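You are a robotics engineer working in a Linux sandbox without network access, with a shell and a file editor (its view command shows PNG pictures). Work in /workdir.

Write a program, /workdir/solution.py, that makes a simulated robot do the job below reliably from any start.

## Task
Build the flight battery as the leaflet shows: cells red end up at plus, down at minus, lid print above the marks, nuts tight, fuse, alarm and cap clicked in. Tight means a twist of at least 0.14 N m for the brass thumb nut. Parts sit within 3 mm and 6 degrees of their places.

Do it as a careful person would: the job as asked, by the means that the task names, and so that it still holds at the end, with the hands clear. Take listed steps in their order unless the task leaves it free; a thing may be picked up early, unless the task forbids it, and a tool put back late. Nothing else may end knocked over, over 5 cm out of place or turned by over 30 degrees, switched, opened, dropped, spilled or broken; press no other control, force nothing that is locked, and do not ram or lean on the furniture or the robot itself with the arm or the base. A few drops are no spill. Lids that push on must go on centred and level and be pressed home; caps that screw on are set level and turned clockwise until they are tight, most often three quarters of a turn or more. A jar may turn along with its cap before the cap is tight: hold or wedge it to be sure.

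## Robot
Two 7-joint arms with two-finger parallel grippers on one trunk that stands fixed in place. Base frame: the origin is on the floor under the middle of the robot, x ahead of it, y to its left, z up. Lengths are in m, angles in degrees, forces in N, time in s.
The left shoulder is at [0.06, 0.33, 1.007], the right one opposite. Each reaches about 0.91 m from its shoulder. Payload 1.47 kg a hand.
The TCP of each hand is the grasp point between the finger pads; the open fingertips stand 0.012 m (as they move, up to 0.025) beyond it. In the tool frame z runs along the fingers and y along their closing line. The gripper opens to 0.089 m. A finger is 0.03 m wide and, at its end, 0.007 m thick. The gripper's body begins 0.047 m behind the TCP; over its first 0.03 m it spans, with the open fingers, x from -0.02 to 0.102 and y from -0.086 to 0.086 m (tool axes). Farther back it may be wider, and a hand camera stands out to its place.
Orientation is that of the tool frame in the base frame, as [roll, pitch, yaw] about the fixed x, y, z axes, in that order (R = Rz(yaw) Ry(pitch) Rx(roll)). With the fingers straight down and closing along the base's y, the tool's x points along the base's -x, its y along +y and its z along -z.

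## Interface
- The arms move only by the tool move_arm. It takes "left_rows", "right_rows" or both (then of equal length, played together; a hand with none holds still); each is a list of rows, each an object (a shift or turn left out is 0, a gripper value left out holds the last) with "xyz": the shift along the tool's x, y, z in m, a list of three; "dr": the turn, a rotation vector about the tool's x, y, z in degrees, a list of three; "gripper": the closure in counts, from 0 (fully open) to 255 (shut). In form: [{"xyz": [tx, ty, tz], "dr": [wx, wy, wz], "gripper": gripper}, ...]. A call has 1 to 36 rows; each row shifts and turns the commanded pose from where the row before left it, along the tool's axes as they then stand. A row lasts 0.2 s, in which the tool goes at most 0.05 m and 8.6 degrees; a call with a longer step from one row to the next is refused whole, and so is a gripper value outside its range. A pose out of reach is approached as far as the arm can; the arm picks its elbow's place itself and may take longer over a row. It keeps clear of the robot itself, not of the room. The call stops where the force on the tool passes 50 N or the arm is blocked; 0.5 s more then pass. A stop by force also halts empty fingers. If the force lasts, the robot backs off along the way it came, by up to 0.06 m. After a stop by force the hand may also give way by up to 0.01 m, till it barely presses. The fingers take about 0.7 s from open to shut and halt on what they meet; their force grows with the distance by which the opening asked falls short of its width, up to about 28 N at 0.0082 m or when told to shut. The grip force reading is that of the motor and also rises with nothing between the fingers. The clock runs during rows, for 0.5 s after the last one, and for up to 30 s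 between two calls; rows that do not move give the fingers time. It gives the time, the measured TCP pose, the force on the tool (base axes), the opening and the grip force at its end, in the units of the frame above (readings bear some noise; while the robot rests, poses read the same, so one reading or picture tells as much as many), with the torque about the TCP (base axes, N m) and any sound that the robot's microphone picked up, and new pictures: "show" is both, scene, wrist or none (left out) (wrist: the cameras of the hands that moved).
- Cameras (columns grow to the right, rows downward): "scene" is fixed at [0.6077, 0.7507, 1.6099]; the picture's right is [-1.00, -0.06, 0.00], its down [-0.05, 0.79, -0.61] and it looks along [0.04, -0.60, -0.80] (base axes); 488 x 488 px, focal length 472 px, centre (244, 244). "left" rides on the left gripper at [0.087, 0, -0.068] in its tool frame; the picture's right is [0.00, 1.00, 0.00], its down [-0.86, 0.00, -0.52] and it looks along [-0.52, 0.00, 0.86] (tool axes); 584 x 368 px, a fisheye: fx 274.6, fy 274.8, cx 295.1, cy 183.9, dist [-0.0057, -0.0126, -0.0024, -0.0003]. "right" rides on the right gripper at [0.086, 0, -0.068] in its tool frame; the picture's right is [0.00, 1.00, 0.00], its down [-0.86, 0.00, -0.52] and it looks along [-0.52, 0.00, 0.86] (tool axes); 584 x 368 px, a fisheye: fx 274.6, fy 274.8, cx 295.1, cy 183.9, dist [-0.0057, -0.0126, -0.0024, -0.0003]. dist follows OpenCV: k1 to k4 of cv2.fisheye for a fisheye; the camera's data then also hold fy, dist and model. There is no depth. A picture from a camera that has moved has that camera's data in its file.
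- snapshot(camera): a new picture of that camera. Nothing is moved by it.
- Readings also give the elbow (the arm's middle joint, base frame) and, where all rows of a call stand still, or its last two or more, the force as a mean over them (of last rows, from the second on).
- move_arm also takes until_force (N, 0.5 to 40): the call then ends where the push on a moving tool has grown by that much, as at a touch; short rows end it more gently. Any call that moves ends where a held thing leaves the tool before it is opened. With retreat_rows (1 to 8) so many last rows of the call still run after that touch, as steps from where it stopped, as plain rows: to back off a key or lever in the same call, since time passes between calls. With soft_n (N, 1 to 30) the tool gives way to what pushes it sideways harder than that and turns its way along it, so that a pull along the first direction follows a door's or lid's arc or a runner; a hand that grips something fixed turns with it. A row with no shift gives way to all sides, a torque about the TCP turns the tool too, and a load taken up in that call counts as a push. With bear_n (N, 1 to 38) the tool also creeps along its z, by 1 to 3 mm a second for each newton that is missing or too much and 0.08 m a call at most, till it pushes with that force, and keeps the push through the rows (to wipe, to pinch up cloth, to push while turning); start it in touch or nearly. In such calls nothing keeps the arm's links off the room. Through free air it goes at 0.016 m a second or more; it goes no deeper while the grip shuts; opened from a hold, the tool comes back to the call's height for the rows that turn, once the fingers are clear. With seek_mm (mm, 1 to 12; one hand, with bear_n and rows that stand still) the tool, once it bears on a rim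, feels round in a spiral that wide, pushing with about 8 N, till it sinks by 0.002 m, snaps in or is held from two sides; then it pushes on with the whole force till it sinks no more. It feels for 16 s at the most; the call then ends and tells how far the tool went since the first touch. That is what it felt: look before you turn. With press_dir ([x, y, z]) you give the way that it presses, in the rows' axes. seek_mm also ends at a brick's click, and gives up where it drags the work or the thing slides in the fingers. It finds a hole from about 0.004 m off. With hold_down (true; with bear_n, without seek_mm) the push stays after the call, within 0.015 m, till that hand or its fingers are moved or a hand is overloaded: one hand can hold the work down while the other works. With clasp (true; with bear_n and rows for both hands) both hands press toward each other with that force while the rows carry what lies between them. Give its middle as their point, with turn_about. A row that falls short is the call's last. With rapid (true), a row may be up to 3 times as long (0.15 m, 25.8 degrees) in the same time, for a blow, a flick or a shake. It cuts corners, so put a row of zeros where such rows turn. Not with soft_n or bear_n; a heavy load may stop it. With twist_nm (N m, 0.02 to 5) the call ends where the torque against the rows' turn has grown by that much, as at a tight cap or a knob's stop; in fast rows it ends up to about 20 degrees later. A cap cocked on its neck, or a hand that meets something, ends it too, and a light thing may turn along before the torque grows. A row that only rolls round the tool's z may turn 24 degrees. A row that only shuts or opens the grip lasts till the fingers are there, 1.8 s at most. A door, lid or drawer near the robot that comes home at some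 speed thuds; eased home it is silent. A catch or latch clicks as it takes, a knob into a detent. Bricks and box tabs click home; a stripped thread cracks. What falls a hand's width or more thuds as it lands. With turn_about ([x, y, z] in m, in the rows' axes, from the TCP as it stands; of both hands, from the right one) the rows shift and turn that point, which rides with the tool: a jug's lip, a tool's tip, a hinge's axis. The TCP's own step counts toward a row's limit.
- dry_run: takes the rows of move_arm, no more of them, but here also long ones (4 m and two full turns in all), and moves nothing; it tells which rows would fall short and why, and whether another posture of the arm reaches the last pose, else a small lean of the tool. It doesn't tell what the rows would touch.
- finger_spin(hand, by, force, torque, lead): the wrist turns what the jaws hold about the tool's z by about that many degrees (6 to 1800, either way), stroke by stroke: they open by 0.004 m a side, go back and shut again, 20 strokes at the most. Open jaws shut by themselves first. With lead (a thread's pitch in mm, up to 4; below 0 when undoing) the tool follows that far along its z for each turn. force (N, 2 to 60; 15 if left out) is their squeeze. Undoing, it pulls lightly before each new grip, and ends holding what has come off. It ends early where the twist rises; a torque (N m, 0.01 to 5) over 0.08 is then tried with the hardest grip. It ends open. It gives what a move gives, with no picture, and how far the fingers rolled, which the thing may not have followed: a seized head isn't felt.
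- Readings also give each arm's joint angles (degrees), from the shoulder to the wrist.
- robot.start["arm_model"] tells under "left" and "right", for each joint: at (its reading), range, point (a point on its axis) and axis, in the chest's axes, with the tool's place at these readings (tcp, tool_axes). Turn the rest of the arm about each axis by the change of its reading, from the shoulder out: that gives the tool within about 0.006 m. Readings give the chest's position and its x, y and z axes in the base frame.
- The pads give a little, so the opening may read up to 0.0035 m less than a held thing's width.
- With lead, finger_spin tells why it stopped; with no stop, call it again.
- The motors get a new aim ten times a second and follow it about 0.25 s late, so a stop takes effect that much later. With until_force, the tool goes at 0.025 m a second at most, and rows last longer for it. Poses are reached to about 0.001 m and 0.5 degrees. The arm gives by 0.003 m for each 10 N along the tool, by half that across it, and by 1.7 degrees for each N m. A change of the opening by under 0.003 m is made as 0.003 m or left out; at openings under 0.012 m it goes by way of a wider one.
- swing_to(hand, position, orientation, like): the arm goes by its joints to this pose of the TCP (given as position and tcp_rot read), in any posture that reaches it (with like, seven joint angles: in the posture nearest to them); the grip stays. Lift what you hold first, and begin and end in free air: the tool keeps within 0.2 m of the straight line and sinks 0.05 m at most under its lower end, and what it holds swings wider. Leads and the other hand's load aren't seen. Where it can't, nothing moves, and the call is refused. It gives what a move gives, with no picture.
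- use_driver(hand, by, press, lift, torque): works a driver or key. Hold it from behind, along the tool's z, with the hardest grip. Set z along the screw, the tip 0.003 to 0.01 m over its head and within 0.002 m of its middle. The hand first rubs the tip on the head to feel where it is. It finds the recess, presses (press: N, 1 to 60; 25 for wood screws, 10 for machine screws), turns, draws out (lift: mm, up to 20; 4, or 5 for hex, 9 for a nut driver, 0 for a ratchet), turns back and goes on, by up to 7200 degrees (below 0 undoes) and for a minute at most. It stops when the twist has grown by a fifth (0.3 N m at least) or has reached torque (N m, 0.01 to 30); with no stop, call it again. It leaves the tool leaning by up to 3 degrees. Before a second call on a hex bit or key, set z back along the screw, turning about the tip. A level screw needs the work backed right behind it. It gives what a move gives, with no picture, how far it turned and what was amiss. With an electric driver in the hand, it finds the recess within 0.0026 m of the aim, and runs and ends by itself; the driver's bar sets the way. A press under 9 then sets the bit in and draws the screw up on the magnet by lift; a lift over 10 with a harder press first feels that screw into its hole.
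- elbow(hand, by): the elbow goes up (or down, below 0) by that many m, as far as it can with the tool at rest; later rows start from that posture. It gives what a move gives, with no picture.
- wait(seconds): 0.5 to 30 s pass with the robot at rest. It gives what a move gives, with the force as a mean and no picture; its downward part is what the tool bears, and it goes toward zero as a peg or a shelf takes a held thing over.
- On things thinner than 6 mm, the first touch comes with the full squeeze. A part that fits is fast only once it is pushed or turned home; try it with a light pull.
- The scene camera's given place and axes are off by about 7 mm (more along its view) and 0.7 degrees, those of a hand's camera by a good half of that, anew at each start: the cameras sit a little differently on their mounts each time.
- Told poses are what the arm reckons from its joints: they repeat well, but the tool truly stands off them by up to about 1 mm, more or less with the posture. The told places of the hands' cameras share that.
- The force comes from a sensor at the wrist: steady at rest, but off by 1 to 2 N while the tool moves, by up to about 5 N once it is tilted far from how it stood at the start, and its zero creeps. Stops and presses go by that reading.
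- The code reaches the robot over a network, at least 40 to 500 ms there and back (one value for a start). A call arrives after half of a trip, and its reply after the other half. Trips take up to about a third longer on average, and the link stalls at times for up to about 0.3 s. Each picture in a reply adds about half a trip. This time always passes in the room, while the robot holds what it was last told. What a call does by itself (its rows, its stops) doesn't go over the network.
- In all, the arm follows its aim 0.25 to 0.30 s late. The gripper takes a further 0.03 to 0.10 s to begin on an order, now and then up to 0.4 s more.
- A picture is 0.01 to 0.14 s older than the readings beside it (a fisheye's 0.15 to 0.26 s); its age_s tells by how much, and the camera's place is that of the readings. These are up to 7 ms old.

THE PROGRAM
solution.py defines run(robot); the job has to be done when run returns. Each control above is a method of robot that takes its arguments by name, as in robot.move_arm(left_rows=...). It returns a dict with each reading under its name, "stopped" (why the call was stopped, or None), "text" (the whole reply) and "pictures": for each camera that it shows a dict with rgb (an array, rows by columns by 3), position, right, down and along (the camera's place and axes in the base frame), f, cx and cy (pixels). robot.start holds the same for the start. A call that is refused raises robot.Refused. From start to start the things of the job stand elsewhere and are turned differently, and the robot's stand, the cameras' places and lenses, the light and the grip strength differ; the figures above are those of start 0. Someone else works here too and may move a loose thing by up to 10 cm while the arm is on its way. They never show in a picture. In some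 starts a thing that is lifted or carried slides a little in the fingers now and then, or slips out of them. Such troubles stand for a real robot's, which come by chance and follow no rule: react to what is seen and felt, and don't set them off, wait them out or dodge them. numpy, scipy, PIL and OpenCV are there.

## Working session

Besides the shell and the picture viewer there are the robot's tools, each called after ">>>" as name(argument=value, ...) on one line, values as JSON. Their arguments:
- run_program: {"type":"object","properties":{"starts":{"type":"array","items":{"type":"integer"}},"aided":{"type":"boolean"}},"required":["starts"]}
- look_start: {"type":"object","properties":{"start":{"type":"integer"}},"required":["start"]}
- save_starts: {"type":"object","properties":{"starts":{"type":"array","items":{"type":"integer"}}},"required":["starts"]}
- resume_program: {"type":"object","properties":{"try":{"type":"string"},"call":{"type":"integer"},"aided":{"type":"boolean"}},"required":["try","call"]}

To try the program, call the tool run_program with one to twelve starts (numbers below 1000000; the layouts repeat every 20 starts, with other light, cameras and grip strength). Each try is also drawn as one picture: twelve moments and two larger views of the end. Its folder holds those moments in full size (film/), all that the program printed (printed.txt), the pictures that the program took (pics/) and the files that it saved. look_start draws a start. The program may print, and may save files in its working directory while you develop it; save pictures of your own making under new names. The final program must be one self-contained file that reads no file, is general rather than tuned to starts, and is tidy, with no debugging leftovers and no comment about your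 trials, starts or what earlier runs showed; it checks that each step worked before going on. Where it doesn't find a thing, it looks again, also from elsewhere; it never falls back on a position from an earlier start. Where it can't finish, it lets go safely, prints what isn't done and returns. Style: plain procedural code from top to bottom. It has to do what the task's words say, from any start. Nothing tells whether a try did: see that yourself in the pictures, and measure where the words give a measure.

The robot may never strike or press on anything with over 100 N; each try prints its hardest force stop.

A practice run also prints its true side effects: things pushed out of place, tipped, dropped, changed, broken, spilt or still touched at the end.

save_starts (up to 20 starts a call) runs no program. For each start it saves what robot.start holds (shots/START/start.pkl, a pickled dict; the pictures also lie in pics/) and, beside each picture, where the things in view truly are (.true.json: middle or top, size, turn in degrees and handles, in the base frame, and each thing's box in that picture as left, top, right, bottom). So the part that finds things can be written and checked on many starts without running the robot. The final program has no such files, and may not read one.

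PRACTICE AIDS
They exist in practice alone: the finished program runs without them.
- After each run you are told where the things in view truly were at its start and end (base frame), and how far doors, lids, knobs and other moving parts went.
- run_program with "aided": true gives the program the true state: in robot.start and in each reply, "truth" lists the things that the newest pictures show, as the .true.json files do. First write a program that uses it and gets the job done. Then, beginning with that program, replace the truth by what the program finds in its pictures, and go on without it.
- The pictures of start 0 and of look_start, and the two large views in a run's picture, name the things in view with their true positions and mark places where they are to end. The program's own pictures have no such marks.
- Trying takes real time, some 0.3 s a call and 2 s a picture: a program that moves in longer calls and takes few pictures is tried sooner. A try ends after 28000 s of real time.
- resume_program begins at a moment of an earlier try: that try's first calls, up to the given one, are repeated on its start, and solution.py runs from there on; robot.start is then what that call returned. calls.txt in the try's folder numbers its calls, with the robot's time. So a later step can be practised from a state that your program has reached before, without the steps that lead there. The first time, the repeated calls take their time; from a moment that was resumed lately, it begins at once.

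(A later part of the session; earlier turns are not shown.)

```bash
cd /workdir/dev; cat src/d_motion.py
```

```text
# ---------------------------------------------------------------- the arms

BENT_BACK = -30  # the sixth joint's angle beyond which the wrist counts as bent far back


def joints(hand):
    return np.array(readings[hand + "_joint angles"], float)


def shoulder(hand):
    return np.add(readings["chest position"], readings["arm_model"][hand]["point"][0])


def side_of(hand):
    return np.sign(shoulder(hand)[1])


def chain(hand, angles):
    """For rows of joint angles: the tool's poses, and a point on each joint's axis with that axis."""
    model = readings["arm_model"][hand]
    poses = np.tile(frame(readings["chest position"], np.transpose(readings["chest axes"])), (len(angles), 1, 1))
    axes, points = unit(np.array(model["axis"])), np.array(model["point"])
    turns = twisted(np.pad((angles - model["at"])[..., None] * DEGREE * axes, ((0, 0), (0, 0), (3, 0))))
    turns[..., :3, 3] = points - np.einsum("nkij,kj->nki", turns[..., :3, :3], points)
    pivots, directions = np.zeros((2, len(angles), 7, 3))
    for k in range(7):
        pivots[:, k], directions[:, k] = poses[:, :3] @ np.r_[points[k], 1], poses[:, :3, :3] @ axes[k]
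        poses = poses @ turns[:, k]
    return poses @ frame(model["tcp"], np.transpose(model["tool_axes"])), pivots, directions


def stretch(hand, poses):
    """The share of its length that the arm needs for these tool poses."""
    along = poses[..., :3, 2]
    flange = poses[..., :3, 3] - 0.247 * along - shoulder(hand)
    depth = (flange * along).sum(-1)
    return np.hypot(depth, np.linalg.norm(flange - depth[..., None] * along, axis=-1) - 0.076) / 0.649


def solve_joints(hand, poses, angles, easing=0):
    """Joint angles for the poses from these first guesses, and which of them succeeded. So many of the first
    steps also ease the elbow up."""
    low, high = (np.array(readings["arm_model"][hand]["range"]) + (7, -7)).T
    limits = np.minimum(low, angles), np.maximum(high, angles)
    for step in range(32):
        reached, pivots, axes = chain(hand, angles)
        error = np.c_[poses[:, :3, 3] - reached[:, :3, 3],
                      0.2 * turn_vector(poses[:, :3, :3] @ reached[:, :3, :3].swapaxes(1, 2))]
        slopes = np.concatenate([np.cross(axes, reached[:, None, :3, 3] - pivots), 0.2 * axes], 2) * DEGREE
        wish = np.zeros_like(angles)
        if step < easing:
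            wish[:, 2], wish[:, 6] = -0.4 * angles[:, 2], np.clip(angles[:, 6], -155, 155) - angles[:, 6]
        rest = error - np.einsum("nk,nki->ni", wish, slopes)
        change = wish + (slopes @ np.linalg.solve(slopes.swapaxes(1, 2) @ slopes + 3e-8 * np.eye(6), rest[..., None]))[..., 0]
        largest = np.abs(change).max(1, keepdims=True)
        if largest.max() < 0.05:
            break
        angles = np.clip(angles + change * 25 / np.maximum(largest, 25), *limits)
    return angles, np.linalg.norm(error, axis=1) < MM


def posture(hand, pose):
    """An easy posture for a tool pose, or None."""
    if stretch(hand, pose) > 0.992:
        return None
    out = pose[:3, 3] - 0.247 * pose[:3, 2] - shoulder(hand)
    heading = np.arctan2(out[1], out[0]) / DEGREE * readings["arm_model"][hand]["axis"][0][2]
    lean = np.arcsin(pose[:3, 2] @ unit(out * (1, 1, 0))) / DEGREE
    guess = np.array([heading, 15, 0, 95, 0, 70 - lean, 0])
    (reached,), _, (axes,) = chain(hand, guess[None])
    left = reached[:3, :3].T @ pose[:3, :3]
    roll = np.arctan2(left[1, 0] - left[0, 1], left[0, 0] + left[1, 1]) / DEGREE * np.sign(axes[6] @ reached[:3, 2])
    rolls = [roll] if abs(roll) < 120 else [roll, roll - 360 * np.sign(roll)]
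    angles, solved = solve_joints(hand, np.array([pose] * len(rolls)),
                                  np.array([np.r_[guess[:6], np.clip(roll, -160, 160)] for roll in rolls]), 22)
    return min(angles[solved], key=strain, default=None)


def strain(angles):
    """A cost for a posture that is twisted, stretched or near a joint's end."""
    return (abs(angles[2]) + max(abs(angles[4]) - 60, 0) + 2 * max(abs(angles[6]) - 140, 0)
            + max(50 - angles[3], 0) + max(angles[3] - 155, 0) + max(BENT_BACK - angles[5], 0) / 2) / 30


def arm_balls(hand, angles):
    """Centres and radii of balls that cover an arm from its elbow to the gripper."""
    (pose,), (pivots,), _ = chain(hand, angles[None])
    centres = np.r_[np.linspace(pivots[3], pivots[5], 6), carry(pose, np.outer((-0.19, -0.25), Z))]
    return centres, np.array([0.075, 0.065, 0.06, 0.06, 0.06, 0.07, 0.05, 0.055])


# ---------------------------------------------------------------- keeping clear

def cloud_of(bodies):
    return np.concatenate([np.zeros((0, 3))] + [carry(body["pose"], body["shape"]["skin"]) for body in bodies])


def arm_skin(hand, angles):
    centres, radii = arm_balls(hand, angles)
    return (centres[:, None] + radii[:, None, None] * SIGHTS[::2]).reshape(-1, 3)


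def obstacles(hand):
    """Points on all that a hand must keep off, the other arm included."""
    held, other = [holding[hand]["thing"]] if hand in holding else [], OTHER[hand]
    return np.r_[cloud_of(all_but(*held) + [hand_thing(other)]), arm_skin(other, joints(other))]


def gap(shape, pose, cloud, enough=0.04):
    """The room between a body and a cloud of points, up to what is enough."""
    points = carry(inverse(pose), cloud)
    points = points[(np.abs(points - shape["middle"]) < shape["half"] + enough).all(1)]
    return min([enough] + [distance_to(block, points).min() for block in shape["blocks"]
                           if len(points) and block["colour"] != "hole"])


def arm_gap(hand, angles, cloud):
    centres, radii = arm_balls(hand, angles)
    apart = np.sqrt(((cloud[::3, None] - centres) ** 2).sum(2).min(0))
    return (np.minimum(apart, centres[:, 2] - TABLE) - radii).min()


def room_at(hand, pose, cloud):
    """The room round a hand and what it holds at a tool pose."""
    bodies = [(hand_thing(hand)["shape"], pose)]
    if hand in holding:
        bodies.append((holding[hand]["thing"]["shape"], pose @ holding[hand]["pose"]))
    return min(min(gap(shape, at, cloud), height_of(shape, at)) for shape, at in bodies)


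# ---------------------------------------------------------------- moving

def squeeze_of(grip):
    """The opening to ask for the full grip."""
    return max(grip["width"] - 9 * MM, 0)


def note(reply):
    """Takes in a reply's readings. What a hand holds goes along with it, as long as it keeps the fingers apart."""
    readings.update({name: value for name, value in reply.items() if name != "pictures"})
    sounds.append(str(reply.get("heard")))
    for hand, hold in list(holding.items()):
        thing = hold["thing"]
        thing["pose"] = tool(hand) @ hold["pose"]
        if readings[hand + "_gripper_width"] < squeeze_of(hold["grip"]) + 1.2 * MM:
            del holding[hand]
            things[:] = things if "fitted" in thing else all_but(thing)
            raise Setback(f"the {thing['kind']} slipped out of the fingers")
    return reply


def rows_through(start, poses, pace):
    """Rows that lead through the poses, and the pose in which they end. Each makes up for the last one's rounding."""
    rows, at = [], start
    for begin, end in zip([start, *poses], poses):
        twist = twist_between(begin, end)
        count = int(max(np.linalg.norm(twist[:3]) / pace, np.linalg.norm(twist[3:]) / DEGREE / 7)) + 1
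        for pose in begin @ twisted(np.outer(np.arange(1, count + 1) / count, twist)):
            step = twist_between(at, pose)
            rows.append({"xyz": step[:3].round(4).tolist(), "dr": np.degrees(step[3:]).round(1).tolist()})
            at = at @ twisted(np.r_[rows[-1]["xyz"], np.radians(rows[-1]["dr"])])
    return rows, at


def move(robot, hand, *poses, pace=0.03, **guard):
    """Moves the tool straight through the poses; gives why it stopped early, or None. Rows count from the
    commanded pose, about which the measured one scatters, so that pose is kept track of."""
    rows, end = rows_through(aims.pop(hand, tool(hand)), poses, pace)
    for first in range(0, len(rows), 36):
        stopped = note(robot.move_arm(**{hand + "_rows": rows[first:first + 36]}, **guard))["stopped"]
        if stopped:
            return stopped
    if apart(end, tool(hand)) < 3 * MM:
        aims[hand] = end @ twisted(twist_between(end, tool(hand)) * np.repeat((0.25, 0.7), 3))
    return None


def set_opening(robot, hand, width):
    counts = np.interp(-width / MM, (-88.8, -66.8, -44, -22.1, -12, 0), (0, 64, 128, 192, 220, 255))
    note(robot.move_arm(**{hand + "_rows": [{"gripper": round(counts)}]}))


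def raised(hand, pose, height):
    """A pose that much higher, and nearer to the shoulder where the arm would be too short."""
    pose = shifted(pose, height * Z)
    inward = unit((shoulder(hand) - pose[:3, 3]) * (1, 1, 0))
    return shifted(pose, inward * min(height, 0.7 * max(stretch(hand, pose) - 0.97, 0)))


def straight_is_clear(hand, start, end, cloud, margin):
    twist = twist_between(start, end)
    count = int(np.linalg.norm(twist[:3]) / 0.02 + np.linalg.norm(twist[3:]) / DEGREE / 8) + 1
    return all(room_at(hand, start @ twisted(twist * k / count), cloud) > margin for k in range(1, count))


def swing_is_clear(hand, start, end, cloud):
    count = int(np.abs(end - start).max() / 5) + 4
    path = np.linspace(start, end, count)
    return all(room_at(hand, pose, cloud) > 0.022 and arm_gap(hand, angles, cloud) > 0.005
               for angles, pose in zip(path, chain(hand, path)[0]))


def exits(hand, pose, angles, cloud, margin):
    """Poses in free air that a straight line joins with this one, upward or toward the hand's own side,
    each with its distance and its posture."""
    homeward = unit((parking(hand)[:3, 3] - pose[:3, 3]) * (1, 1, 0))
    steps = (0, 0), (0.04, 0), (0.09, 0), (0.15, 0), (0.22, 0), (0.04, 0.08), (0.1, 0.14)
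    ends = np.array([raised(hand, shifted(pose, aside * homeward), height) for height, aside in steps])
    postures, solved = solve_joints(hand, ends, np.array([angles] * len(ends)))
    postures[0], solved[0] = angles, True
    return [(apart(pose, end), end, at) for end, at in zip(ends[solved], postures[solved])
            if room_at(hand, end, cloud) > 0.025 and arm_gap(hand, at, cloud) > 0.005
            and straight_is_clear(hand, pose, end, cloud, margin)]


def route(hand, goal):
    """A clear way to a pose: where to rise to, where to swing to and in which posture. None if there is none."""
    start, cloud = tool(hand), obstacles(hand)
    margin = min(room_at(hand, start, cloud), room_at(hand, goal, cloud), 0.012) - 3 * MM
    final = posture(hand, goal)
    if final is None:
        return None
    if (np.abs(final - joints(hand)).max() < 25 and np.linalg.norm(twist_between(start, goal)[3:]) < 25 * DEGREE
            and straight_is_clear(hand, start, goal, cloud, margin)):
        return start, None, None
    pairs = product(exits(hand, start, joints(hand), cloud, margin), exits(hand, goal, final, cloud, margin))
    for (_, rise, first), (_, top, last) in sorted(pairs, key=lambda pair: np.hypot(pair[0][0], pair[1][0])):
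        if swing_is_clear(hand, first, last, cloud):
            return rise, top, last
    return None


def apart(one, other):
    return np.linalg.norm(one[:3, 3] - other[:3, 3])


def swing(robot, hand, pose, angles):
    """Moves by the joints to a pose in a posture, in pieces so that the arm keeps to the way that was checked.
    Where a piece is refused, or might be swung in another posture, the tool is led along the same curve.
    Gives why it stopped early, or None."""
    pieces = int(np.abs(angles - joints(hand)).max() / (50 if hand in holding else 130)) + 1
    path = np.linspace(joints(hand), angles, 10 * pieces + 1)
    poses = np.r_[chain(hand, path[:-1])[0], [pose]]
    for end in range(10, len(path), 10):
        reply, euler = None, Rotation.from_matrix(poses[end, :3, :3]).as_euler("xyz", degrees=True)
        aims.pop(hand, None)
        if path[end, 5] > BENT_BACK:
            with suppress(robot.Refused):
                reply = note(robot.swing_to(hand=hand, position=poses[end, :3, 3].tolist(), orientation=euler.tolist(),
                                            like=path[end].tolist()))
        if stopped := reply["stopped"] if reply else move(robot, hand, *poses[end - 9:end + 1]):
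            return stopped
    return None


def travel(robot, hand, goal, make_way=True):
    """Brings the tool to a pose through free air; the other arm steps aside if it has to."""
    way, other = route(hand, goal), OTHER[hand]
    if way is None:
        return make_way and not is_parked(other) and park(robot, other) and travel(robot, hand, goal, False)
    rise, top, angles = way
    stopped = ((apart(rise, tool(hand)) > MM and move(robot, hand, rise))
               or (top is not None and swing(robot, hand, top, angles))
               or ((top is None or apart(top, goal) > MM) and move(robot, hand, goal)))
    return not stopped and apart(tool(hand), goal) < 4 * MM


def pointing(heading, lean, roll=0):
    """The fingers down and leaning toward a heading; with no roll the camera is on that side."""
    return turn(Z, heading) @ turn(Y, -lean) @ np.diag([1.0, -1, -1]) @ turn(Z, roll)


def parking(hand):
    return frame((0.42, 0.5 * side_of(hand), 1.0), pointing(0, 15))


def is_parked(hand):
    return apart(tool(hand), parking(hand)) < 0.02


def park(robot, hand):
    return hand not in holding and (is_parked(hand) or travel(robot, hand, parking(hand), False))


# ---------------------------------------------------------------- looking

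CAMERA = frame((0.0865, 0, -0.068), np.transpose([(0, 1, 0), (-0.8556, 0, -0.5177), (-0.5177, 0, 0.8556)]))


def pictures(robot, *hands):
    """Fresh pictures from the hands' cameras, taken at rest."""
    note(robot.wait(seconds=0.5))
    return [view_from(hand, robot.snapshot(camera=hand)["pictures"][hand]) for hand in hands]


def aimed(rotation, spot, distance, above=0):
    """The tool pose whose camera sees the spot at a distance, so many degrees above the picture's middle."""
    return frame(spot - rotation @ carry(CAMERA, turn(X, above) @ Z * distance), rotation)


def viewpoints(hand, spot, distance, wish, marks, others, reserved=()):
    """Tool poses with room, best first, from which the camera sees the marks past the other things.
    The wish gives the cost of each direction from the spot to the camera."""
    out = spot - shoulder(hand)
    ahead = np.arctan2(out[1], out[0]) / DEGREE
    rotations = [pointing(ahead, 0, roll) for roll in range(-150, 151, 30)]
    rotations += [pointing(ahead + side, lean, roll) for side in range(-160, 181, 20) for lean in (15, 30, 45, 60, 72)
                  for roll in (range(-150, 181, 30) if lean < 50 else (0, -40, 40, -80, 80)) if abs(side) + lean < 190]
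    choices = list(product(rotations, (1, 1.25, 1.6), (-5, 8, 20)))
    poses = np.array([aimed(rotation, spot, distance * scale, above) for rotation, scale, above in choices])
    eyes = (poses @ CAMERA)[:, :3, 3]
    turning = np.linalg.norm(turn_vector(poses[:, :3, :3] @ tool(hand)[:3, :3].T), axis=1)
    across = np.maximum(side_of(hand) * (spot[1] - poses[:, 1, 3] + 0.1 * poses[:, 1, 2]) + 0.04, 0)
    costs = wish(unit(eyes - spot)) + 0.3 * turning + 25 * across * (OTHER[hand] in holding)
    costs += [3 * scale + abs(above - 8) / 40 for _, scale, above in choices]
    usable = np.flatnonzero((stretch(hand, poses) < 0.98) & (poses[:, 2, 3] > TABLE + 0.045))
    cloud, found = np.r_[obstacles(hand), cloud_of(reserved)], []
    for k in usable[np.argsort(costs[usable])]:
        while found and min(found)[0] <= costs[k]:
            yield poses[found.pop(found.index(min(found)))[1]]
        if room_at(hand, poses[k], cloud) > 0.025 and (hidden := blocked(eyes[k], marks, others).mean()) < 0.7:
            angles = posture(hand, poses[k])
            if angles is not None and strain(angles) < 2.5 and arm_gap(hand, angles, cloud) > 0.02:
                found.append((costs[k] + 3 * hidden + 0.3 * strain(angles), k))
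    yield from (poses[k] for _, k in sorted(found))


def take_viewpoint(robot, hand, poses):
    return any(travel(robot, hand, pose, False) for _, pose in zip(range(5), poses))
```

```bash
cd /workdir/dev; cat src/e_grasps.py
```

```text
# ---------------------------------------------------------------- choosing grips

def pinch(spot, axis, width, depth, cost=0.0, fitting=True):
    """A place where the pads may bear on a part, and how far up the pads it should lie."""
    return {"spot": np.array(spot) * MM, "axis": axis, "width": width * MM, "depth": depth * MM,
            "cost": cost, "fitting": fitting}


PINCHES = {
    "base": [*[pinch((x, 0, 14), Y, 42, 5) for x in (-33, 33)], *[pinch((x, 0, 46), Y, 42, 7, 2) for x in (-87, 87)]],
    "rack": [pinch((0, -45, 14), axis, 31.2, 3) for axis in (X, Y)],
    "cell": [pinch((0, 0, z), Y, 21, 7) for z in (8, 62)],
    "grid": [pinch((0, 0, 6), Y, 28, 4), *[pinch((x, 0, 19), X, 22, 5, 2, False) for x in (-88, 88)]],
    "link": [pinch((0, 0, 11.5), Y, 5.6, 4), pinch((0, 0, 10), X, 18, 3.5, 1), pinch((0, 0, 0.6), X, 42, 4, 3, False)],
    "panel": [pinch((x, 0, 83), Y, 3, 6, abs(x) / 20) for x in (0, -42, 42)],
    "lid": [pinch((0, 0, 7), Y, 42, 5), pinch((SOCKETS["alarm"], 0, 17), X, 24, 2.2, 3, False)],
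    "nut": [pinch((0, 0, 10), Y, 20, 5)],
    "fuse": [pinch((0, 0, 13), X, 29, 4, 0.3), pinch((0, 0, 13), Y, 8, 6), pinch((0, 0, 6.2), Z, 27.6, 3, 2, False)],
    "alarm": [pinch((0, 0, 13), X, 23.6, 5, 0.3), pinch((0, 0, 13), Y, 13.6, 6), pinch((0, 0, 7.6), Z, 27.6, 4, 2, False)],
    "cap": [pinch((0, 0, 10), X, 18.6, 4, 0.3), pinch((0, 0, 10), Y, 10, 6), pinch((0, 0, 4.5), Z, 23, 3.5, 2, False)],
}
# These lift a long part that has fallen over, and leave room for the other hand to take it.
PASSING_PINCHES = {
    "grid": [hold for x in (-68, -45, 45, 68) for hold in
             (pinch((x, 0, 5), Y, 28, 4), *[pinch((x, y, 5), Z, 10, 5) for y in (-10, 10)])],
    "lid": [hold for x in (-70, -45, 45, 70) for hold in
            (pinch((x, 0, 6), Y, 42, 4), *[pinch((x, y, 6), Z, 12, 5) for y in (-16, 16)])],
    "panel": [pinch((0, 0, 44.5), Z, 89, 0.3),
              *[pinch((x, 0, z), Y, 3, 5) for x in (-73, 73) for z in (6, 44.5, 83)]],
}
# Where on the pad a pinch may lie: mm across it, the share of the pinch's depth, and a cost.
PAD_PLACES = [*[(across, share, abs(across + 1) / 12 + 1.5 * (1 - share))
                for across in (-11.5, -7, 0, 5, 9) for share in (1, 0.6)],
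              (-13.5, 0.6, 2), (11, 0.6, 2), (-14.5, 0.35, 2.8), (12, 0.35, 2.8)]


@lru_cache(maxsize=None)
def grips_of(kind, passing=False):
    """All the tool's poses in a part's frame that put a pinch between the pads."""
    grips = []
    choices = (PASSING_PINCHES[kind], range(0, 360, 15), PAD_PLACES[4:6]) if passing else (
        PINCHES[kind], range(0, 360, 6), PAD_PLACES)
    for hold, angle, (across, share, cost), sign in product(*choices, (1, -1)):
        along = turn(hold["axis"], angle) @ (Y if hold["axis"] is Z else -Z)
        rotation = np.c_[np.cross(sign * hold["axis"], along), sign * hold["axis"], along]
        position = hold["spot"] + rotation @ (-across * MM, 0, share * hold["depth"] - tip_at(hold["width"]))
        pose = frame(position, rotation)
        if gap(hand_shape(round(hold["width"] / MM) + 1), pose, shape_of(kind)["skin"], MM) > 0:
            fitting = hold["fitting"] and (kind != "nut" or angle == across == 0)
            grips.append({**hold, "kind": kind, "pose": pose, "cost": hold["cost"] + cost, "fitting": fitting})
    return grips


def symmetries(kind):
    """The turns that leave a part as it is."""
    step = {"cell": 15, "nut": 15, "base": 360, "lid": 360, "rack": 360}.get(kind, 180)
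    return np.array([frame(rotation=turn(Z, angle)) for angle in range(0, 360, step)])


def pick_variants(thing):
    """The poses that a thing might as well have."""
    pose, kind = thing["pose"], thing["kind"]
    if kind in ("cell", "nut"):
        pose = pose @ frame(rotation=turn(Z, np.degrees(np.arctan2(pose[2, 1], pose[2, 0])) if abs(pose[2, 2]) < 0.98
                                          else -np.degrees(np.arctan2(pose[1, 0], pose[0, 0])) * pose[2, 2]))
    elif kind == "panel" and pose[2, 2] < 0:
        pose = flipped(thing["shape"], pose, X, 180)
    return pose @ symmetries(kind)


def effort(hand, poses, width, approach=0.07 * Z):
    """A first cost for tool poses, from their lean and reach, also at the start of the approach to them.
    It is endless where a corner would be in the table."""
    tip = tip_at(width) / MM
    corners = np.array([(-15.5, 0, tip), (12.2, 0, tip), (15, 0, tip - 1.2), (118, 0, -56), (-63, 0, -78)]) * MM
    usable = ((poses[..., 2, :3] @ corners.T).min(-1) + poses[..., 2, 3] > TABLE) & (poses[..., 2, 2] < 0.05)
    costs, poses = np.full(usable.shape, np.inf), poses[usable]
    lean = np.degrees(np.arccos(np.clip(-poses[:, 2, 2], -1, 1)))
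    reach = np.maximum(stretch(hand, poses), stretch(hand, frame(approach) @ poses))
    costs[usable] = np.where(reach < 0.988, (lean / 40) ** 1.5 + 20 * np.maximum(reach - 0.94, 0), np.inf)
    return costs


def way_out(pose):
    """The direction nearest to straight up in which open fingers leave what is between them."""
    return unit(Z - pose[2, 1] * pose[:3, 1] - abs(pose[2, 1]) * pose[:3, 2])


def hand_room(width, pose, cloud, rises=(0,)):
    shape = hand_shape(round(width / MM))
    room = height_of(shape, pose)
    for rise in rises:
        if room > 0:
            room = min(room, gap(shape, shifted(pose, rise * way_out(pose)), cloud, 4 * MM))
    return room


def best_stand(hand, grip, poses, parts, cloud, costs, limit, approach=0.05 * Z):
    """The cheapest of the tool poses that the hand reaches, from the approach on, with room to open: its cost,
    index and opening. Each pose has the part's pose that goes with it."""
    best, skin = (limit, None, None), shape_of(grip["kind"])["skin"]
    order = np.argsort(costs)[:np.count_nonzero(costs < limit)][:120]
    order = order[height_of(hand_shape(round(grip["width"] / MM)), poses[order]) > 0.7 * MM] if len(order) else order
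    for k in order[:12]:
        if costs[k] >= best[0] or hand_room(grip["width"], poses[k], cloud) < 0.5 * MM:
            continue
        with_part = np.r_[cloud, carry(parts[k], skin)]
        plays = np.array([2.5, 5, 8, 11]) * MM
        rooms = np.array([hand_room(grip["width"] + 2 * play, poses[k], with_part, (0, 0.008, 0.02, 0.04)) for play in plays])
        rooms = np.minimum(rooms[:-1], 3 * MM) * np.where(rooms[1:] > 0.5 * MM, 1, 0.5)
        room, play = max(zip(rooms, plays), key=lambda pair: pair[0] + 0.1 * pair[1])
        cost = costs[k] + 0.4 * (3 - room / MM)
        angles = posture(hand, poses[k]) if room > 0.5 * MM and cost < best[0] else None
        if (angles is not None and cost + strain(angles) < best[0] and arm_gap(hand, angles, cloud) > 0.01
                and (above := posture(hand, shifted(poses[k], approach))) is not None and np.abs(above - angles).max() < 90):
            best = cost + strain(angles), k, grip["width"] + 2 * play
    return best


def is_alike(one, other):
    twist = twist_between(one["pose"], other["pose"])
    return one["kind"] == other["kind"] and np.linalg.norm(twist[:3]) < 0.02 and np.linalg.norm(twist[3:]) < 20 * DEGREE


def disfavour(hand, grip):
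    return sum(1.5 for old in shunned if old["hand"] == hand and is_alike(old["grip"], grip))


def plan_transfer(thing, goals, goal_costs, way_in=None):
    """The best hand and grip to take a thing and set it at one of the goals, or None. A part that is to be
    fitted there has a way in, and needs a grip that is good for that."""
    starts = pick_variants(thing)
    fitting, approach = way_in is not None, 0.07 * Z if way_in is None else way_in
    cosines = (np.einsum("sij,gij->sg", starts[:, :3, :3], goals[:, :3, :3]) - 1) / 2
    turning = np.maximum(np.arccos(np.clip(cosines, -1, 1)) / DEGREE - 35, 0) / 90
    cloud, options = cloud_of(all_but(thing)), []
    for hand, grip in product(HANDS, grips_of(thing["kind"])):
        picks = effort(hand, starts @ grip["pose"], grip["width"]) + grip["cost"]
        if picks.min() < np.inf and (grip["fitting"] or not fitting):
            picks += disfavour(hand, grip)
            places = effort(hand, goals @ grip["pose"], grip["width"], approach) + goal_costs
            least = (turning + places).min(1)
            options.append(((picks + least).min(), hand, grip, picks, places, least))
    best, plan = 40, None
    for bound, hand, grip, picks, places, least in sorted(options, key=lambda option: option[0]):
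        if bound > best - 0.4:
            break
        taking = partial(best_stand, hand, grip, starts @ grip["pose"], [thing["pose"]] * len(starts), cloud)
        cost, start, _ = taking(picks + least, best)
        if start is None:
            continue
        cost, goal, release = best_stand(hand, grip, goals @ grip["pose"], goals, cloud,
                                         places + turning[start], best - cost + least[start], approach)
        if goal is None:
            continue
        cost, start, opening = taking(picks + cost + turning[:, goal] - turning[start, goal], best)
        if start is not None:
            best, plan = cost, {"hand": hand, "grip": grip, "opening": opening, "release": release, "cost": cost,
                                "pick": inverse(thing["pose"]) @ starts[start] @ grip["pose"], "goal": goals[goal]}
    return plan


def resting_places(thing, rotations, spots, margin, others):
    """For each rotation and spot, the pose in which a thing rests there on the bare table or a bare board,
    and the room that it has, where that is over the margin."""
    shape, boards = thing["shape"], [other for other in others if other["kind"] in BOARDS]
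    holders = cloud_of(boards)
    cloud = np.r_[cloud_of(other for other in others if other["kind"] not in BOARDS),
                  holders[holders[:, 2] > TABLE + 11 * MM]]
    for rotation, spot in product(rotations, spots):
        pose = frame((*spot, TABLE), rotation) @ frame(-shape["middle"])
        corners = carry(pose, shape["corners"])
        level = TABLE if corners[:, 0].min() > FRONT and np.abs(corners[:, 1]).max() < 0.56 else np.nan
        for board in boards:
            plate = board["shape"]["blocks"][0]
            beyond = (np.abs(carry(inverse(board["pose"]), corners)[:, :2]) - plate["half"][:2]).max(1)
            level += 2 * plate["half"][2] if beyond.max() < -5 * MM else 0 if beyond.min() > 8 * MM else np.nan
        pose = shifted(pose, (level - corners[:, 2].min()) * Z)
        if np.isfinite(level) and (room := gap(shape, pose, cloud, 0.07)) > margin:
            yield pose, room


def staging_goals(thing, pose, up):
    """Ways to let go of a thing so that it comes to rest as in this pose, turned any way, with their costs.
    A side that should be up and is not had best point at the robot: a leaning hand can take it from there.
    A plug does not stay upright."""
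    shape, goals, costs = thing["shape"], [], []
    middle = frame(carry(pose, shape["middle"]))
    turns = np.array([middle @ frame(rotation=turn(Z, yaw)) @ inverse(middle)
                      for yaw in range(0, 360, 20 if is_small(thing) else 180)])
    lean = {"link": 30, "nut": 12, "cell": 5}.get(thing["kind"], 0) * (pose[2, :3] @ up > 0.9)
    for axis, angle in [(X, 0), *product((X, Y), (-lean / 2, lean / 2, -lean, lean) if lean else ())]:
        leaning = flipped(shape, pose, axis, angle)
        upright_cost = 20 if thing["kind"] in SOCKETS else 1.5 * abs(angle) / max(lean, 1)
        for drop in (0, 3, 6) if pose[2, :3] @ up > 0.9 else (0, 3, 6, 10):
            poses = turns @ shifted(leaning, (drop * MM - height_of(shape, leaning)) * Z)
            ups = poses[:, :3, :3] @ up
            goals += list(poses)
            costs += list(np.where(ups[:, 2] > 0.9, upright_cost, 10 + 6 * (ups[:, 0] > -0.7)) + drop / 4)
    return goals, np.array(costs)


def staging_choices(thing, up, target, keep_off=0.0):
    """Goals for a thing with the wanted side up, or else on its side, at a few free places in front of the robot,
    and their costs. Places with room beside the target are best."""
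    long, goals, costs = not is_small(thing), [], []
    spots = [spot for spot in product(np.arange(0.55, 0.75, 0.03), np.arange(-0.54, 0.55, 0.03))
             if np.linalg.norm(spot - target[:2]) > keep_off]
    side = X if thing["kind"] in ("cell", "nut") else Y
    stays_up = long or (thing["pose"][2, :3] @ up > 0.8 and thing["kind"] not in SOCKETS)

    def price(pose, room):
        crosses = over_pack(np.linspace(thing["pose"], pose, 20)[:, :3, 3]).any()
        return (3 * abs(pose[1, 3] - target[1]) + 5 * abs(pose[0, 3] - 0.57) + 25 * (0.07 - room)
                + 3 * (apart(pose, thing["pose"]) < 0.05) + crosses)

    for rest in [up] if stays_up else [up, side, -side]:
        rotations = [turn(Z, yaw) @ turn_onto(rest, Z) for yaw in ((50, 70, 90, 110, 130) if long else (0,))]
        places, kept = resting_places(thing, rotations, spots, 0.012 if long else 0.025, all_but(thing)), []
        for pose, room in sorted(places, key=lambda place: price(*place)):
            if len(kept) < (14 if long else 5) and all(apart(pose, other) > (0.06 if long else 0.13) for other in kept):
                kept.append(pose)
                more_goals, more_costs = staging_goals(thing, pose, up)
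                goals, costs = goals + more_goals, np.r_[costs, more_costs + price(pose, room)]
    require(goals, f"there is no room to set the {thing['kind']} down")
    return np.array(goals), costs


def plan_staging(thing, up, goals, way_in):
    """A plan to set a part down such that it can be fitted from there or stood up, or failing that, elsewhere."""
    stages, costs = staging_choices(thing, up, goals[0][:3, 3])
    before, tried = thing["pose"], []
    upright = (stages[:, 2, :3] @ up > 0.9) & (thing["kind"] not in SOCKETS)
    while len(tried) < 6 and (plan := plan_transfer(thing, stages, costs)):
        thing["pose"] = settled(thing["shape"], plan["goal"])
        sequel = plan_transfer(thing, goals, np.zeros(len(goals)), way_in) or (
            thing["pose"][2, :3] @ up < 0.9 and upright.any() and plan_transfer(thing, stages[upright], costs[upright]))
        thing["pose"] = before
        if sequel:
            return plan
        tried.append(plan)
        costs = np.where([sameness(thing["kind"], stage, plan["goal"]) < 0.03 for stage in stages], np.inf, costs)
    return tried[0] if tried else None


def plans_at(hand, thing, grips, poses, approach):
    """Ways for a hand to hold a thing in one of these poses: two at most for each pinch, either way round."""
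    cloud, plans = cloud_of(all_but(thing)), []
    costs = [effort(hand, poses @ grip["pose"], grip["width"], approach) + grip["cost"] for grip in grips]
    for k in np.argsort([cost.min() for cost in costs]):
        grip = grips[k]
        rivals = [plan["grip"] for plan in plans
                  if plan["grip"]["spot"] is grip["spot"] and plan["grip"]["pose"][:3, 1] @ grip["pose"][:3, 1] > 0]
        if len(rivals) < 2 and not any(is_alike(rival, grip) for rival in rivals):
            cost, best, opening = best_stand(hand, grip, poses @ grip["pose"], poses, cloud, costs[k], 9, approach)
            if best is not None:
                plans.append({"hand": hand, "grip": grip, "goal": poses[best], "opening": opening, "release": opening,
                              "cost": cost + disfavour(hand, grip)})
    return plans


def meeting_for(thing, plans):
    """A pose in the air in which two hands can hold a thing as their plans say, or None."""
    one, other = (plan["grip"]["pose"] for plan in plans)
    shapes = [hand_shape(round(plan["opening"] / MM)) for plan in plans]
    for back, ahead in ((0.04, 0), (0.02, 0), (0, 0), (0, 0.02), (0, 0.04)):
        if gap(shapes[0], one @ frame(-back * Z), carry(other @ frame(-ahead * Z), shapes[1]["skin"])) < 5 * MM:
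            return None
    poses = np.array([frame(spot, turn(Z, yaw) @ turn(X, roll)) @ frame(-thing["shape"]["middle"])
                      for spot in product((0.55, 0.62, 0.69), (-0.25, -0.15, 0, 0.15, 0.25), (0.92, 0.98))
                      for yaw, roll in product(range(0, 360, 30), range(0, 360, 15))])
    costs = 3 * over_pack(poses[:, :3, 3]) + 10 * (poses[:, 2, 3] - TABLE)
    for plan in plans:
        stands = poses @ plan["grip"]["pose"]
        costs += effort(plan["hand"], stands, plan["opening"]) + 6 * side_of(plan["hand"]) * stands[:, 1, 2]
    cloud, found = cloud_of(all_but(thing)), []
    for k in np.argsort(costs)[:min(np.isfinite(costs).sum(), 80)]:
        stands = [poses[k] @ plan["grip"]["pose"] for plan in plans]
        arms = [(plan["hand"], posture(plan["hand"], stand)) for plan, stand in zip(plans, stands)]
        if all(angles is not None and min(gap(shape, stand, cloud), height_of(shape, stand)) > 0.03
               for (_, angles), shape, stand in zip(arms, shapes, stands)):
            if arm_gap(*arms[0], np.r_[cloud, arm_skin(*arms[1])]) > 0.02 and arm_gap(*arms[1], cloud) > 0.02:
                found.append((costs[k] + sum(strain(angles) for _, angles in arms), k))
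    return poses[min(found)[1]] if found else None


def plan_handover(thing, goals, way_in):
    """Plans for one hand to lift a fallen part and for the other to fit it, and the pose in which it changes
    hands. None if there are none."""
    kind, pairs = thing["kind"], []
    for hand in HANDS:
        pairs += product(plans_at(hand, thing, grips_of(kind, True), pick_variants(thing), 0.07 * Z),
                         plans_at(OTHER[hand], thing, [grip for grip in grips_of(kind) if grip["fitting"]], goals, way_in))
    for first, second in sorted(pairs, key=lambda pair: pair[0]["cost"] + pair[1]["cost"]):
        if (meeting := meeting_for(thing, (first, second))) is not None:
            return ({**first, "pick": inverse(thing["pose"]) @ first["goal"] @ first["grip"]["pose"]},
                    {**second, "pick": second["grip"]["pose"]}, meeting)
    return None
```

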